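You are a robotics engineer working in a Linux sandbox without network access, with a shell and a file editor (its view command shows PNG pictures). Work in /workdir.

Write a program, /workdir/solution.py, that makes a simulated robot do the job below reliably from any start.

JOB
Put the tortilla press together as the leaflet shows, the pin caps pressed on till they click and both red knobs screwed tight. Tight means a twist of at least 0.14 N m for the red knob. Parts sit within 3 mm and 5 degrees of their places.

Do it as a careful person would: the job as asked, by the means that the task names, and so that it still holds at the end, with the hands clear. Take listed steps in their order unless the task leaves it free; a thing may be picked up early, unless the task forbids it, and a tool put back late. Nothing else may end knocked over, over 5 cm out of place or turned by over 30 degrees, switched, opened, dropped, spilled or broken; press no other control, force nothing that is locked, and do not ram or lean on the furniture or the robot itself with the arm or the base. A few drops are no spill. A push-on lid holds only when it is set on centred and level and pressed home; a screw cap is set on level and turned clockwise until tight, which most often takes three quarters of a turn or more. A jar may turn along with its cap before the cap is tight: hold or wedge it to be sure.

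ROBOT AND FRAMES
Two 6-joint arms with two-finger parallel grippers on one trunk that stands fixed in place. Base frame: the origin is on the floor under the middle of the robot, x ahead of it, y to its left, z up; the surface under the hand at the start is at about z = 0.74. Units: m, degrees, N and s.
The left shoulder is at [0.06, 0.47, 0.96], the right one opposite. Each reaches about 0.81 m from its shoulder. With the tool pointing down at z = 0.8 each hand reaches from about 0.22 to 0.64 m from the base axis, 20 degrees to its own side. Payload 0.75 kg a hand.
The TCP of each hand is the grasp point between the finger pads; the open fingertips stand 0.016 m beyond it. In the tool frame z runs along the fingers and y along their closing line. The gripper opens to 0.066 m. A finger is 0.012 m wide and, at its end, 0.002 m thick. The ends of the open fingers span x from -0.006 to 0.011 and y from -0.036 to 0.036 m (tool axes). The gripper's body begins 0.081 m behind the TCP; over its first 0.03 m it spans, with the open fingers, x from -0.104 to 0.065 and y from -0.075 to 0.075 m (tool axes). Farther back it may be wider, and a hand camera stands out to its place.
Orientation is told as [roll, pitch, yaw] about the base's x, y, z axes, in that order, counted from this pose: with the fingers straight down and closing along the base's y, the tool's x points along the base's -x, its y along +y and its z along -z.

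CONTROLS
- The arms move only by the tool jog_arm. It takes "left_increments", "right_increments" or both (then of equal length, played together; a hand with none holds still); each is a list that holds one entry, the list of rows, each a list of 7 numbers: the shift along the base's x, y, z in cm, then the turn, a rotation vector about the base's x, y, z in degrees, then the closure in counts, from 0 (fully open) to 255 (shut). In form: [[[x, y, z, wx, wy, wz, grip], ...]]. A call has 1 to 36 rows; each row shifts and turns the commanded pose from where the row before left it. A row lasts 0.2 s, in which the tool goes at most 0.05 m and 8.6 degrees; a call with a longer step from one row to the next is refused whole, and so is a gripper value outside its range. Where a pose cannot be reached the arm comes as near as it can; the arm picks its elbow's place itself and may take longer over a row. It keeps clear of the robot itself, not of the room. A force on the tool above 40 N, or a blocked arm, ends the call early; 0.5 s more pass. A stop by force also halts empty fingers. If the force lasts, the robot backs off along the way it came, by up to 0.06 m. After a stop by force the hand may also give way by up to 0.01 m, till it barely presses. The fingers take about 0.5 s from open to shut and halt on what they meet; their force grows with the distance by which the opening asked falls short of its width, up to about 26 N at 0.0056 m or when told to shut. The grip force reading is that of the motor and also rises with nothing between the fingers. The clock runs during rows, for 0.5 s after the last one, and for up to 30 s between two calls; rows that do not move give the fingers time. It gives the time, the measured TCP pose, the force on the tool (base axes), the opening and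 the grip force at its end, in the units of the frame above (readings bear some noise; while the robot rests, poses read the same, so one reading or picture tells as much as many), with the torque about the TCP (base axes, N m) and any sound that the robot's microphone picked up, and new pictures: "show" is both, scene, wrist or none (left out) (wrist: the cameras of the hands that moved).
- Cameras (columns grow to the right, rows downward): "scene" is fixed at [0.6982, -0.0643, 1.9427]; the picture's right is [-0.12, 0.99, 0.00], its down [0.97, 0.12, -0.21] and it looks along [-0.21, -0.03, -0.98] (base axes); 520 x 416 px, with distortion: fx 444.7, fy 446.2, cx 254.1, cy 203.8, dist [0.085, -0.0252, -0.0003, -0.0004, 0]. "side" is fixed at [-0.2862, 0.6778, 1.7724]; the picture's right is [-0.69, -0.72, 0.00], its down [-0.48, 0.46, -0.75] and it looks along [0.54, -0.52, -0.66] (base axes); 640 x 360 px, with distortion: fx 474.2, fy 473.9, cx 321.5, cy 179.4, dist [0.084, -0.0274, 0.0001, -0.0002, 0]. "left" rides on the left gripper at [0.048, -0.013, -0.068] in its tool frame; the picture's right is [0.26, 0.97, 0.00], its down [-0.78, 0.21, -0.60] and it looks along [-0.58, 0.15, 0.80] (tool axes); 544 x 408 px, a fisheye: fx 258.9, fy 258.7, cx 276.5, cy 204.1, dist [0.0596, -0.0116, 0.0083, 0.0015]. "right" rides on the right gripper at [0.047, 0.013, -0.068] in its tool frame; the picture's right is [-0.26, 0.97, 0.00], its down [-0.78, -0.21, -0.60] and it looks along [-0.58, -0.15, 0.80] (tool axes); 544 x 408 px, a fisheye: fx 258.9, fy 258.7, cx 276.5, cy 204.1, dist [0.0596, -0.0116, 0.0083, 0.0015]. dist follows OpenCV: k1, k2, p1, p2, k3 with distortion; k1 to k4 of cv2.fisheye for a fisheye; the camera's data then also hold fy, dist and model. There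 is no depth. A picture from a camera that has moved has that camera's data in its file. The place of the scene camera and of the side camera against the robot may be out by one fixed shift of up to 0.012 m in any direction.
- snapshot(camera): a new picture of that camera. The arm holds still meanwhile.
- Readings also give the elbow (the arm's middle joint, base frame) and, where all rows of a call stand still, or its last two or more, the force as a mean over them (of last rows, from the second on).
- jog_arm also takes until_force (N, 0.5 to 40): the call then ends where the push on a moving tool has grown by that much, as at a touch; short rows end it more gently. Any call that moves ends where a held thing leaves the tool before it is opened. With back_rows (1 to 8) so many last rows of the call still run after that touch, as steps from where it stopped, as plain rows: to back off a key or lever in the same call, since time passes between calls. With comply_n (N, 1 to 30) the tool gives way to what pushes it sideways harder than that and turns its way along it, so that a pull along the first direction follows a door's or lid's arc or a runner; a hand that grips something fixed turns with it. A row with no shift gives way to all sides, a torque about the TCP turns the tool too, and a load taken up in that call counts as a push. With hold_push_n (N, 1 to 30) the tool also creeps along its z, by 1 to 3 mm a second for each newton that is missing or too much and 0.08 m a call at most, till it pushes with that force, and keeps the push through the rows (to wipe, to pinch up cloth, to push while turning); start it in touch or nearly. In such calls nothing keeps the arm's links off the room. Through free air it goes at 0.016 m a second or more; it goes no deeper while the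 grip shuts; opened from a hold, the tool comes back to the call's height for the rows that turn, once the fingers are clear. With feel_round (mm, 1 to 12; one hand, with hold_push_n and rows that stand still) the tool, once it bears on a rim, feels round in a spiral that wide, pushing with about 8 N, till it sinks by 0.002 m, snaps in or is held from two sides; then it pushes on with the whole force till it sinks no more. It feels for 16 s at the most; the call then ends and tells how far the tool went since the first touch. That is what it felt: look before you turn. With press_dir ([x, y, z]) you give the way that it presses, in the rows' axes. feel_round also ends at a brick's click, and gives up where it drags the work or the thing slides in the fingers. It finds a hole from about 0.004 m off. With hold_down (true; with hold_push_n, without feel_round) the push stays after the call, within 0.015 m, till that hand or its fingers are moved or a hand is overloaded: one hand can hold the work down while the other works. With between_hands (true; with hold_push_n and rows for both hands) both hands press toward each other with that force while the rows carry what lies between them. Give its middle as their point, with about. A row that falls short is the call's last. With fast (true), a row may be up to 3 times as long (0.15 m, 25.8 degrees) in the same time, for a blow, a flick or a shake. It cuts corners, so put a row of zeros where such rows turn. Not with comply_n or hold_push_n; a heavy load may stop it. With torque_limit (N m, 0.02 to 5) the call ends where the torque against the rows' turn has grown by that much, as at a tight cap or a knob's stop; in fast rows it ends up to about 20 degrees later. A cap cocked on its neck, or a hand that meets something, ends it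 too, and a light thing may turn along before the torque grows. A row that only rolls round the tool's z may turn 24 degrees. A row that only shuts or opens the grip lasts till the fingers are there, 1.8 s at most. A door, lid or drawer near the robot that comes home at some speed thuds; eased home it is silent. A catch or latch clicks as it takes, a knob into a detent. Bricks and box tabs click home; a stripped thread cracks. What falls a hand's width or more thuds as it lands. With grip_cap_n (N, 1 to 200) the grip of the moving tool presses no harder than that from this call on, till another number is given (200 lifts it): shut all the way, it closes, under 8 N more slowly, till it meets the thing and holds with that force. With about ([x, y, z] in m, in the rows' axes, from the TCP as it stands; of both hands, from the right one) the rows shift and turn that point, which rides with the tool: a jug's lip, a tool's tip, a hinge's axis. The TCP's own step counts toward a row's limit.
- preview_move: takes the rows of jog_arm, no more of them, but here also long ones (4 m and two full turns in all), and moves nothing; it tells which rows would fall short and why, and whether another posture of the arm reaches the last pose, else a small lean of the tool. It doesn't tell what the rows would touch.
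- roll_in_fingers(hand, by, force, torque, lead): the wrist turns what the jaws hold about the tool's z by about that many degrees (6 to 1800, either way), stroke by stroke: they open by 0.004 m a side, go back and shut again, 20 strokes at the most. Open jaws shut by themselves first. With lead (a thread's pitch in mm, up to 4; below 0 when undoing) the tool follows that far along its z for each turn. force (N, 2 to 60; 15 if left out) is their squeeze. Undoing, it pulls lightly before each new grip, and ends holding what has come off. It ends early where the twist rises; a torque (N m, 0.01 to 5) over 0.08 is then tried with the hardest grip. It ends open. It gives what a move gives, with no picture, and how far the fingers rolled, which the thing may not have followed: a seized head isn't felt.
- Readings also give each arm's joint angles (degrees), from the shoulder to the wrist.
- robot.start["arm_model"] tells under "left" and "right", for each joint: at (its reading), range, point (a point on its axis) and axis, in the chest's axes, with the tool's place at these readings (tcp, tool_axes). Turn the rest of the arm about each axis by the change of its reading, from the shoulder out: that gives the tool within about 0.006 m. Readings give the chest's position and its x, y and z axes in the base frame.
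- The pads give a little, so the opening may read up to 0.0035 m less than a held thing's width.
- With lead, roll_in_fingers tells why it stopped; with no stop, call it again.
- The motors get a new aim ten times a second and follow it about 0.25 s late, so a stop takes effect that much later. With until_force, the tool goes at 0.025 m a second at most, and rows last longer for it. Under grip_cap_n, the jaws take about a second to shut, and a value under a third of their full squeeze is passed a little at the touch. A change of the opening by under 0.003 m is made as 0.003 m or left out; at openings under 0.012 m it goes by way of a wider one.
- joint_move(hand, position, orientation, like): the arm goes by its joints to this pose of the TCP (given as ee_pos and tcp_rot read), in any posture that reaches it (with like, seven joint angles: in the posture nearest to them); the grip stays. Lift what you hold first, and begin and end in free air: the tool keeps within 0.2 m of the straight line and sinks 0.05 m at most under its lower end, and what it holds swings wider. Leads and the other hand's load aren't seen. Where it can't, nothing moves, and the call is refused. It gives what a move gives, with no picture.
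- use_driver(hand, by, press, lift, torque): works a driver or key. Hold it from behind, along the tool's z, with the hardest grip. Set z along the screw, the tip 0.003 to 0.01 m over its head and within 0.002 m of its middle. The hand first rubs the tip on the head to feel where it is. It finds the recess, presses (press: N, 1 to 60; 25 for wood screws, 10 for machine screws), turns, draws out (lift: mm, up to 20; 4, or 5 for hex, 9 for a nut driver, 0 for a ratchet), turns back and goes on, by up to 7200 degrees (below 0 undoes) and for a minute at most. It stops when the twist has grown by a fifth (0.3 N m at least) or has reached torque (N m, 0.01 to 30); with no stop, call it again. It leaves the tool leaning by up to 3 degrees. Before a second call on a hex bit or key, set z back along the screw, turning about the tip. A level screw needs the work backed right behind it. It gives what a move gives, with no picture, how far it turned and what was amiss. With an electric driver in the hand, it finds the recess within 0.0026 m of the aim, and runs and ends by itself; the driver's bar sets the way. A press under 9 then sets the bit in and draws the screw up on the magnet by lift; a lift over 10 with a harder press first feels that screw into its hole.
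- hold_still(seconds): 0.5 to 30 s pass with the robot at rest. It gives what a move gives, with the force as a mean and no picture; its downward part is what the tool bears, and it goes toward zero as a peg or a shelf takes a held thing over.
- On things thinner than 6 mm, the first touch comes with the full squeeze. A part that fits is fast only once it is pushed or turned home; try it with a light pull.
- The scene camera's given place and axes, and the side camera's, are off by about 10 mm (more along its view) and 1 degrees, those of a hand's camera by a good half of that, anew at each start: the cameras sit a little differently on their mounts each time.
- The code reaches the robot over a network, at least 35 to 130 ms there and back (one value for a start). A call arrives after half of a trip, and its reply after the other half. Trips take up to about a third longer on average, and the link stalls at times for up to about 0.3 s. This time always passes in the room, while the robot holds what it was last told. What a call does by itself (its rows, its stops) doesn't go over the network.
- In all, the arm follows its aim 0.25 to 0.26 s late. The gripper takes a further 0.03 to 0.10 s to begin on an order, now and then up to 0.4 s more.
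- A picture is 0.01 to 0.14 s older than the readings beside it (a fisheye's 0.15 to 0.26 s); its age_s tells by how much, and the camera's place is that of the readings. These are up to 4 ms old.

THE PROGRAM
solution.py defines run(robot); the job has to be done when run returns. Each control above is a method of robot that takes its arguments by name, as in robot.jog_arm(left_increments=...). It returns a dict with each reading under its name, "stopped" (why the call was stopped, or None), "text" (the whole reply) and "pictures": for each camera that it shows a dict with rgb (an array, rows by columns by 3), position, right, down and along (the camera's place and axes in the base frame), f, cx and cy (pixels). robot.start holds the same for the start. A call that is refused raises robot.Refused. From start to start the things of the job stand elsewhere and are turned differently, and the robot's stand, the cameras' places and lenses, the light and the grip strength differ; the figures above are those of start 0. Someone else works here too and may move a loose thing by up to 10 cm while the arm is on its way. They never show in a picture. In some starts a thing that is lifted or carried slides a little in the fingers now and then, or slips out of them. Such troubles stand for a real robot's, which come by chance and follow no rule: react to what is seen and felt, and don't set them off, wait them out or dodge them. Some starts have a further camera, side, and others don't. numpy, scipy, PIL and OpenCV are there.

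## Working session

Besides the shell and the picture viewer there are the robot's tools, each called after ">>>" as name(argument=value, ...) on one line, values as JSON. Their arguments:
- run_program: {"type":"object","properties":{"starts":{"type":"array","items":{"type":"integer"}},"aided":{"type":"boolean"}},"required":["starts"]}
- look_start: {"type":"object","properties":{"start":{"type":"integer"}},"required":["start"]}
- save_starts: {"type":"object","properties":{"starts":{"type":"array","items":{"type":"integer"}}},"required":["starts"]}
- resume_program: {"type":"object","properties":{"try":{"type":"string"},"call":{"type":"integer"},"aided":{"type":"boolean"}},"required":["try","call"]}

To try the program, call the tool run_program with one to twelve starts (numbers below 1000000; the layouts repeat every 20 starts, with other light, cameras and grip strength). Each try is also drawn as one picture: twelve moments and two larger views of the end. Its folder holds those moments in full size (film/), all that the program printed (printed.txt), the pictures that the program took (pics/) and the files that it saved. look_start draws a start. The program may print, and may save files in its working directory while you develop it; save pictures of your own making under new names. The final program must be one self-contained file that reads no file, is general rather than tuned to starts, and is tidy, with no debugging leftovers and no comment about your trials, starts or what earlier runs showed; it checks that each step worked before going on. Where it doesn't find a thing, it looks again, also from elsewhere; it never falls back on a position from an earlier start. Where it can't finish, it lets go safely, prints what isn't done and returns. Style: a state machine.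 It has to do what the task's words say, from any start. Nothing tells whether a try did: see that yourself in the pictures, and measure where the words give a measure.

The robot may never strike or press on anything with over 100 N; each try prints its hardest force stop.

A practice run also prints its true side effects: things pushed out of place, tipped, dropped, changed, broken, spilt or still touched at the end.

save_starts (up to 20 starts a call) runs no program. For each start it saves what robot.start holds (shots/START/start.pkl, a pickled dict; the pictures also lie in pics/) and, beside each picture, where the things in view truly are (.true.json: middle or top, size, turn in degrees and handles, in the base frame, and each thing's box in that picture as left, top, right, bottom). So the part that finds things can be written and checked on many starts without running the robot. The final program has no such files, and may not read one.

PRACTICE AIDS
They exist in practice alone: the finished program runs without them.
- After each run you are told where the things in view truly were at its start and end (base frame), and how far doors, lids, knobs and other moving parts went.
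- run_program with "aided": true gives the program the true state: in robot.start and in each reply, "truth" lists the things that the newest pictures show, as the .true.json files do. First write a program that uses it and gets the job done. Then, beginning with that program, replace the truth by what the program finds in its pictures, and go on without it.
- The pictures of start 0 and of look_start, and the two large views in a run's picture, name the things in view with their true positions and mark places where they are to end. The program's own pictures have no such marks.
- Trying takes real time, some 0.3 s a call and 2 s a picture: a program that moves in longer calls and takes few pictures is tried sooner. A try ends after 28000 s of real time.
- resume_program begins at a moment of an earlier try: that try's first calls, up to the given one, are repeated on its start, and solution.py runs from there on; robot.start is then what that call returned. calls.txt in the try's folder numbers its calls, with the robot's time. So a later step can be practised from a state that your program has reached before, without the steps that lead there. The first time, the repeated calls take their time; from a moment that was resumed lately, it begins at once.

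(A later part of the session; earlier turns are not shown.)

>>> run_program(starts=[108,100,101,102,103])

```text
start 108: the program ran to its end; ended at 1643 s after 1043 calls; force stops 0; side effects: none; picture: runs/039_start108/film.png
truly, at the start (base frame, m): press base middle [0.494, -0.098, 0.756], turned -75.0 degrees; short upright middle [0.287, -0.103, 0.781], turned -160.0 degrees; tall upright middle [0.471, 0.089, 0.795], turned -153.0 degrees; short upright middle [0.323, -0.309, 0.781], turned -140.0 degrees; tall upright middle [0.547, 0.208, 0.795], turned -118.0 degrees; pressing plate middle [0.64, -0.458, 0.763], turned 33.0 degrees; press lever middle [0.658, 0.233, 0.759], turned 91.0 degrees; hinge pin middle [0.481, 0.352, 0.761], turned -115.0 degrees; hinge pin middle [0.457, 0.301, 0.761], turned -115.0 degrees; red knob middle [0.451, -0.328, 0.758], turned 39.0 degrees; red knob middle [0.337, 0.264, 0.758], turned -112.0 degrees; pin cap middle [0.411, -0.398, 0.751], turned -95.0 degrees; pin cap middle [0.371, -0.487, 0.751], turned -95.0 degrees; pin rest middle [0.471, 0.326, 0.751], turned -115.0 degrees
truly, at the end (base frame, m): press base middle [0.369, -0.006, 0.756], turned -180.0 degrees; short upright middle [0.259, 0.02, 0.781], turned 0.0 degrees; tall upright middle [0.479, 0.02, 0.795], turned 180.0 degrees; short upright middle [0.259, -0.032, 0.781], turned 180.0 degrees; tall upright middle [0.479, -0.032, 0.795], turned 0.0 degrees; pressing plate middle [0.349, -0.006, 0.795], turned 180.0 degrees; press lever middle [0.353, -0.005, 0.837], turned 180.0 degrees; hinge pin middle [0.259, -0.005, 0.804], turned 180.0 degrees; hinge pin middle [0.479, -0.004, 0.832], turned 180.0 degrees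; red knob middle [0.233, -0.005, 0.864], turned 26.0 degrees; red knob middle [0.424, 0.052, 0.808], turned -135.0 degrees; pin cap middle [0.259, -0.052, 0.803], turned 180.0 degrees; pin cap middle [0.479, -0.051, 0.832], turned 180.0 degrees; pin rest middle [0.472, 0.325, 0.751], turned -115.0 degrees
The press is put together.

start 100: the program ran to its end; ended at 1760 s after 1053 calls; force stops 0; side effects: none; picture: runs/039_start100/film.png
truly, at the start (base frame, m): press base middle [0.546, -0.049, 0.756], turned -67.0 degrees; short upright middle [0.366, 0.066, 0.781], turned -24.0 degrees; tall upright middle [0.503, 0.187, 0.795], turned 39.0 degrees; short upright middle [0.493, -0.304, 0.781], turned 132.0 degrees; tall upright middle [0.428, 0.173, 0.795], turned 144.0 degrees; pressing plate middle [0.685, -0.444, 0.763], turned -151.0 degrees; press lever middle [0.683, 0.312, 0.759], turned -115.0 degrees; hinge pin middle [0.516, 0.331, 0.761], turned -67.0 degrees; hinge pin middle [0.538, 0.28, 0.761], turned -67.0 degrees; red knob middle [0.467, -0.5, 0.758], turned 153.0 degrees; red knob middle [0.303, 0.233, 0.758], turned 66.0 degrees; pin cap middle [0.455, -0.38, 0.751], turned -124.0 degrees; pin cap middle [0.413, -0.471, 0.751], turned -64.0 degrees
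truly, at the end (base frame, m): press base middle [0.375, -0.008, 0.756], turned 2.0 degrees; short upright middle [0.265, 0.015, 0.781], turned 1.0 degrees; tall upright middle [0.485, -0.032, 0.795], turned 1.0 degrees; short upright middle [0.266, -0.037, 0.781], turned -178.0 degrees; tall upright middle [0.484, 0.02, 0.795], turned 1.0 degrees; pressing plate middle [0.356, -0.008, 0.795], turned -179.0 degrees; press lever middle [0.358, -0.01, 0.837], turned -179.0 degrees; hinge pin middle [0.265, -0.009, 0.804], turned -179.0 degrees; hinge pin middle [0.484, -0.005, 0.832], turned 1.0 degrees; red knob middle [0.239, -0.012, 0.864], turned 69.0 degrees; red knob middle [0.43, 0.051, 0.808], turned 22.0 degrees; pin cap middle [0.267, -0.057, 0.804], turned -179.0 degrees; pin cap middle [0.485, -0.053, 0.832], turned -179.0 degrees; pin rest middle [0.529, 0.307, 0.751], turned -67.0 degrees
Setback: stopped in row 5 (left hand): the held thing left the tool; the commanded pose is now the measured one.
The press is put together.

start 101: the program ran to its end; ended at 1833 s after 1113 calls; force stops 0; side effects: none; picture: runs/039_start101/film.png
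truly, at the start (base frame, m): press base middle [0.409, -0.049, 0.756], turned 161.0 degrees; short upright middle [0.337, -0.465, 0.781], turned -8.0 degrees; tall upright middle [0.74, 0.231, 0.795], turned -20.0 degrees; short upright middle [0.612, -0.059, 0.781], turned -88.0 degrees; tall upright middle [0.685, 0.314, 0.795], turned -166.0 degrees; pressing plate middle [0.648, -0.443, 0.763], turned -98.0 degrees; press lever middle [0.619, 0.235, 0.759], turned -90.0 degrees; hinge pin middle [0.431, 0.328, 0.761], turned -68.0 degrees; hinge pin middle [0.452, 0.276, 0.761], turned -68.0 degrees; red knob middle [0.437, -0.257, 0.758], turned 159.0 degrees; red knob middle [0.559, 0.139, 0.758], turned -27.0 degrees; pin cap middle [0.3, -0.387, 0.751], turned -100.0 degrees; pin cap middle [0.473, -0.473, 0.751], turned -88.0 degrees; pin rest middle [0.444, 0.303, 0.751], turned -68.0 degrees
truly, at the end (base frame, m): press base middle [0.374, 0.003, 0.756], turned -178.0 degrees; short upright middle [0.263, 0.025, 0.781], turned 2.0 degrees; tall upright middle [0.485, -0.019, 0.795], turned -178.0 degrees; short upright middle [0.266, -0.028, 0.781], turned -177.0 degrees; tall upright middle [0.483, 0.033, 0.795], turned -178.0 degrees; pressing plate middle [0.354, 0.003, 0.795], turned -178.0 degrees; press lever middle [0.357, 0.002, 0.837], turned -178.0 degrees; hinge pin middle [0.483, 0.008, 0.832], turned -178.0 degrees; hinge pin middle [0.264, 0.0, 0.804], turned -177.0 degrees; red knob middle [0.237, -0.002, 0.864], turned 39.0 degrees; red knob middle [0.427, 0.064, 0.808], turned -153.0 degrees; pin cap middle [0.266, -0.047, 0.803], turned -177.0 degrees; pin cap middle [0.484, -0.039, 0.832], turned -178.0 degrees; pin rest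 middle [0.445, 0.302, 0.751], turned -68.0 degrees
The press is put together.

start 102: the program ran to its end; ended at 1638 s after 993 calls; force stops 0; side effects: none; picture: runs/039_start102/film.png
truly, at the start (base frame, m): press base middle [0.502, -0.117, 0.756], turned -95.0 degrees; short upright middle [0.633, -0.289, 0.781], turned -81.0 degrees; tall upright middle [0.284, 0.178, 0.795], turned 66.0 degrees; short upright middle [0.39, -0.371, 0.781], turned 65.0 degrees; tall upright middle [0.559, 0.063, 0.795], turned -110.0 degrees; pressing plate middle [0.642, -0.476, 0.763], turned -53.0 degrees; press lever middle [0.539, 0.175, 0.759], turned -8.0 degrees; hinge pin middle [0.388, 0.328, 0.761], turned -90.0 degrees; hinge pin middle [0.388, 0.272, 0.761], turned -90.0 degrees; red knob middle [0.346, -0.209, 0.758], turned -20.0 degrees; red knob middle [0.332, -0.132, 0.758], turned 174.0 degrees; pin cap middle [0.284, -0.359, 0.751], turned -105.0 degrees; pin cap middle [0.467, -0.344, 0.751], turned -73.0 degrees; pin rest middle [0.39, 0.3, 0.751], turned -90.0 degrees
truly, at the end (base frame, m): press base middle [0.374, 0.018, 0.756], turned -179.0 degrees; short upright middle [0.263, 0.042, 0.781], turned 1.0 degrees; tall upright middle [0.483, 0.046, 0.795], turned -179.0 degrees; short upright middle [0.264, -0.01, 0.781], turned 1.0 degrees; tall upright middle [0.484, -0.007, 0.795], turned -179.0 degrees; pressing plate middle [0.353, 0.018, 0.795], turned -179.0 degrees; press lever middle [0.358, 0.017, 0.837], turned -180.0 degrees; hinge pin middle [0.484, 0.02, 0.832], turned -179.0 degrees; hinge pin middle [0.264, 0.017, 0.804], turned -179.0 degrees; red knob middle [0.428, 0.077, 0.808],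 turned -128.0 degrees; red knob middle [0.238, 0.016, 0.864], turned 125.0 degrees; pin cap middle [0.264, -0.03, 0.804], turned -179.0 degrees; pin cap middle [0.485, -0.027, 0.832], turned -179.0 degrees; pin rest middle [0.39, 0.301, 0.751], turned -91.0 degrees
The press is put together.

start 103: the program ran to its end; ended at 1860 s after 1102 calls; force stops 0; side effects: none; picture: runs/039_start103/film.png
truly, at the start (base frame, m): press base middle [0.49, -0.1, 0.756], turned -90.0 degrees; short upright middle [0.488, -0.541, 0.781], turned -46.0 degrees; tall upright middle [0.43, 0.126, 0.795], turned 103.0 degrees; short upright middle [0.312, -0.196, 0.781], turned -100.0 degrees; tall upright middle [0.32, -0.035, 0.795], turned -180.0 degrees; pressing plate middle [0.535, -0.358, 0.763], turned 89.0 degrees; press lever middle [0.626, 0.138, 0.759], turned -91.0 degrees; hinge pin middle [0.492, 0.284, 0.761], turned -104.0 degrees; hinge pin middle [0.479, 0.229, 0.761], turned -104.0 degrees; red knob middle [0.342, -0.454, 0.758], turned 56.0 degrees; red knob middle [0.375, 0.125, 0.758], turned 40.0 degrees; pin cap middle [0.407, -0.439, 0.751], turned -124.0 degrees; pin cap middle [0.288, -0.42, 0.751], turned -90.0 degrees; pin rest middle [0.488, 0.256, 0.751], turned -104.0 degrees
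truly, at the end (base frame, m): press base middle [0.383, -0.008, 0.756], turned -177.0 degrees; short upright middle [0.272, 0.013, 0.781], turned 3.0 degrees; tall upright middle [0.492, 0.023, 0.795], turned -177.0 degrees; short upright middle [0.275, -0.039, 0.781], turned -177.0 degrees; tall upright middle [0.494, -0.03, 0.795], turned -177.0 degrees; pressing plate middle [0.364, -0.008, 0.795], turned -177.0 degrees; press lever middle [0.366, -0.01, 0.837], turned -178.0 degrees; hinge pin middle [0.492, -0.003, 0.832], turned -178.0 degrees; hinge pin middle [0.274, -0.012, 0.804], turned -177.0 degrees; red knob middle [0.247, -0.015, 0.864], turned 33.0 degrees; red knob middle [0.436, 0.053, 0.808], turned -99.0 degrees; pin cap middle [0.276, -0.059, 0.804], turned -177.0 degrees; pin cap middle [0.494, -0.05, 0.832], turned -178.0 degrees; pin rest middle [0.487, 0.255, 0.751], turned -103.0 degrees
Setback: stopped in row 5 (left hand): the held thing left the tool; the commanded pose is now the measured one.
The press is put together.
```

```bash
cd /workdir && cp solution.py final_038.py && cat judge2.py && head -2 ends037.txt
```

```text
import re,sys,numpy as np
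np.set_printoptions(precision=1,suppress=True,linewidth=200)
W={'short':[(109.7,26.5,25),(109.7,-26.5,25)],'tall':[(-109.7,26.5,39),(-109.7,-26.5,39)],'plate':[(20,0,39)],'lever':[(16,0,81)],'pin':[(109.7,0,48),(-109.7,0,76)],'cap':[(109.7,47,48),(-109.7,47,76)],'knob':[(136,0,108),(-55.5,-58,52)]}
E={}
for line in sys.stdin:
    m=re.match(r'(\d+)\s+(.*)',line)
    P=[(n.strip(),np.array(eval(p)),float(a)) for n,p,a in re.findall(r'([a-z ]+) (\[.*?\]) (-?[\d.]+)',m[2])]
    b=P[0][1];S=np.mean([p for n,p,a in P if n=='short'],0);T=np.mean([p for n,p,a in P if n=='tall'],0)
    d=(S-T)[:2];d/=np.linalg.norm(d);x=np.r_[d,0];y=np.cross([0,0,1],x)
    for n,p,a in P[1:]:
        l=np.array([(p-b)@x,(p-b)@y,(p-b)[2]])*1000;k=np.argmin([np.linalg.norm(l-w) for w in W[n]]);E.setdefault((n,int(k)),[]).append(l-W[n][k])
for k,v in sorted(E.items()):v=np.array(v);print(k,'mean',v.mean(0),'sd',v.std(0),'max',np.linalg.norm(v,axis=1).max().round(1))
84 base [0.381,0.011,0.756] -177; short [0.272,-0.021,0.781] 3; tall [0.489,0.042,0.795] -177; short [0.27,0.032,0.781] -178; tall [0.491,-0.01,0.795] -177; plate [0.361,0.01,0.795] -178; lever [0.363,0.008,0.837] -177; pin [0.271,0.007,0.804] -178; pin [0.488,0.017,0.832] -177; knob [0.243,0.002,0.864] 0; knob [0.433,0.072,0.808] 0; cap [0.273,-0.04,0.804] -178; cap [0.491,-0.03,0.832] -177
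86 base [0.383,-0.029,0.756] 2; short [0.272,-0.007,0.781] -178; tall [0.492,0.001,0.795] 2; short [0.274,-0.059,0.781] -178; tall [0.494,-0.051,0.795] -178; plate [0.363,-0.028,0.795] -177; lever [0.366,-0.031,0.837] -178; pin [0.492,-0.024,0.832] -178; pin [0.273,-0.032,0.804] -178; knob [0.247,-0.034,0.864] 0; knob [0.435,0.033,0.808] 0; cap [0.494,-0.071,0.832] -178; cap [0.275,-0.079,0.803] -178
```

```bash
cd /workdir && cmp solution.py final_038.py && echo same && ls runs | tail -8
```

```text
same
037_start95
037_start97
037_start99
039_start100
039_start101
039_start102
039_start103
039_start108
```

```bash
cd /workdir && cat > ends039.txt <<'E'
108 base [0.369,-0.006,0.756] -180; short [0.259,0.02,0.781] 0; tall [0.479,0.02,0.795] 180; short [0.259,-0.032,0.781] 180; tall [0.479,-0.032,0.795] 0; plate [0.349,-0.006,0.795] 180; lever [0.353,-0.005,0.837] 180; pin [0.259,-0.005,0.804] 180; pin [0.479,-0.004,0.832] 180; knob [0.233,-0.005,0.864] 0; knob [0.424,0.052,0.808] 0; cap [0.259,-0.052,0.803] 180; cap [0.479,-0.051,0.832] 180
100 base [0.375,-0.008,0.756] 2; short [0.265,0.015,0.781] 1; tall [0.485,-0.032,0.795] 1; short [0.266,-0.037,0.781] -178; tall [0.484,0.02,0.795] 1; plate [0.356,-0.008,0.795] -179; lever [0.358,-0.01,0.837] -179; pin [0.265,-0.009,0.804] -179; pin [0.484,-0.005,0.832] 1; knob [0.239,-0.012,0.864] 0; knob [0.43,0.051,0.808] 0; cap [0.267,-0.057,0.804] -179; cap [0.485,-0.053,0.832] -179
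101 base [0.374,0.003,0.756] -178; short [0.263,0.025,0.781] 2; tall [0.485,-0.019,0.795] -178; short [0.266,-0.028,0.781] -177; tall [0.483,0.033,0.795] -178; plate [0.354,0.003,0.795] -178; lever [0.357,0.002,0.837] -178; pin [0.483,0.008,0.832] -178; pin [0.264,0.0,0.804] -177; knob [0.237,-0.002,0.864] 0; knob [0.427,0.064,0.808] 0; cap [0.266,-0.047,0.803] -177; cap [0.484,-0.039,0.832] -178
102 base [0.374,0.018,0.756] -179; short [0.263,0.042,0.781] 1; tall [0.483,0.046,0.795] -179; short [0.264,-0.01,0.781] 1; tall [0.484,-0.007,0.795] -179; plate [0.353,0.018,0.795] -179; lever [0.358,0.017,0.837] -180; pin [0.484,0.02,0.832] -179; pin [0.264,0.017,0.804] -179; knob [0.428,0.077,0.808] 0; knob [0.238,0.016,0.864] 0; cap [0.264,-0.03,0.804] -179; cap [0.485,-0.027,0.832] -179
103 base [0.383,-0.008,0.756] -177; short [0.272,0.013,0.781] 3; tall [0.492,0.023,0.795] -177; short [0.275,-0.039,0.781] -177; tall [0.494,-0.03,0.795] -177; plate [0.364,-0.008,0.795] -177; lever [0.366,-0.01,0.837] -178; pin [0.492,-0.003,0.832] -178; pin [0.274,-0.012,0.804] -177; knob [0.247,-0.015,0.864] 0; knob [0.436,0.053,0.808] 0; cap [0.276,-0.059,0.804] -177; cap [0.494,-0.05,0.832] -178
E
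python3 judge2.py < ends039.txt; echo; echo "last five of 037"; grep -E "^(92|93|95|97|99) " ends037.txt | python3 judge2.py; for s in 108 100 101 102 103; do echo "== $s"; cat runs/039_start$s/printed.txt; done; grep -nE "torque_limit|torque=|TIGHT" solution.py | head; grep -nE "open\(|pickle|truth|np\.load|imwrite" solution.py | head
```

```text
('cap', 0) mean [ 0.1 -0.8 -0.4] sd [0.6 0.3 0.5] max 1.6
('cap', 1) mean [ 0.4 -0.6 -0. ] sd [0.7 0.8 0. ] max 2.0
('knob', 0) mean [ 0.3  0.1 -0. ] sd [0.4 0.8 0. ] max 1.1
('knob', 1) mean [ 0.1 -0.3  0. ] sd [0.5 0.4 0. ] max 0.9
('lever', 0) mean [ 0.6  0.6 -0. ] sd [0.5 0.9 0. ] max 1.9
('pin', 0) mean [ 0.1 -1.   0. ] sd [0.4 0.3 0. ] max 1.5
('pin', 1) mean [ 0.2 -0.8 -0. ] sd [0.5 0.6 0. ] max 2.0
('plate', 0) mean [-0.2 -0.5  0. ] sd [0.8 0.3 0. ] max 1.3
('short', 0) mean [-0.  -0.1  0. ] sd [0.5 0.3 0. ] max 0.8
('short', 1) mean [0.3 0.6 0. ] sd [0.4 0.3 0. ] max 1.2
('tall', 0) mean [-0.1 -0.   0. ] sd [0.3 0.3 0. ] max 0.6
('tall', 1) mean [-0.2  0.5  0. ] sd [0.3 0.3 0. ] max 1.0

last five of 037
('cap', 0) mean [ 0.2 -1.5 -0.4] sd [0.8 0.5 0.5] max 2.4
('cap', 1) mean [ 0.2 -1.5 -0. ] sd [0.3 0.8 0. ] max 2.5
('knob', 0) mean [ 0.1 -0.4 -0. ] sd [0.6 1.  0. ] max 1.8
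('knob', 1) mean [-0.2  0.1  0. ] sd [0.8 0.9 0. ] max 1.6
('lever', 0) mean [ 0.4  0.  -0. ] sd [0.5 0.4 0. ] max 1.1
('pin', 0) mean [ 0.5 -1.5  0. ] sd [0.4 0.6 0. ] max 2.3
('pin', 1) mean [ 0.2 -1.5 -0. ] sd [0.5 0.8 0. ] max 2.6
('plate', 0) mean [-0.4 -0.5  0. ] sd [0.8 0.7 0. ] max 1.6
('short', 0) mean [ 0.3 -0.8  0. ] sd [0.5 0.4 0. ] max 1.2
('short', 1) mean [0.2 0.4 0. ] sd [0.4 0.4 0. ] max 1.1
('tall', 0) mean [-0.3 -0.6  0. ] sd [0.4 0.4 0. ] max 1.1
('tall', 1) mean [-0.3  0.2  0. ] sd [0.4 0.4 0. ] max 1.2
== 108
The press is put together.
== 100
Setback: stopped in row 5 (left hand): the held thing left the tool; the commanded pose is now the measured one.
The press is put together.
== 101
The press is put together.
== 102
The press is put together.
== 103
Setback: stopped in row 5 (left hand): the held thing left the tool; the commanded pose is now the measured one.
The press is put together.
2186:TIGHT = 0.25
2574:        while max(twists) < TIGHT and len(twists) < (9 if twists[-1] > 0.1 else 3):
2577:        return max(twists) > 0.8 * TIGHT
```

View /workdir/runs/039_start103/film.png

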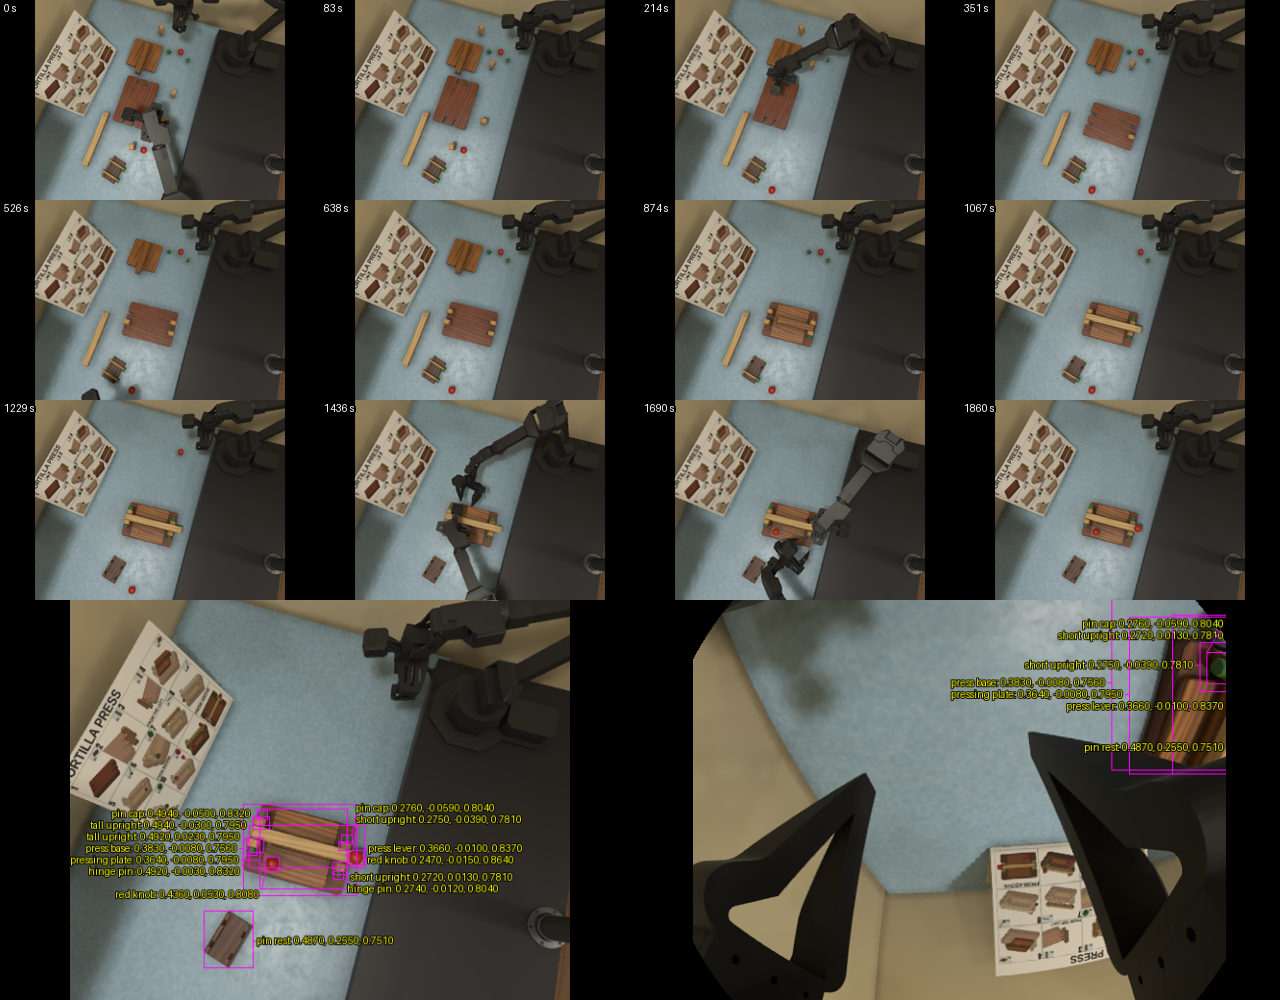

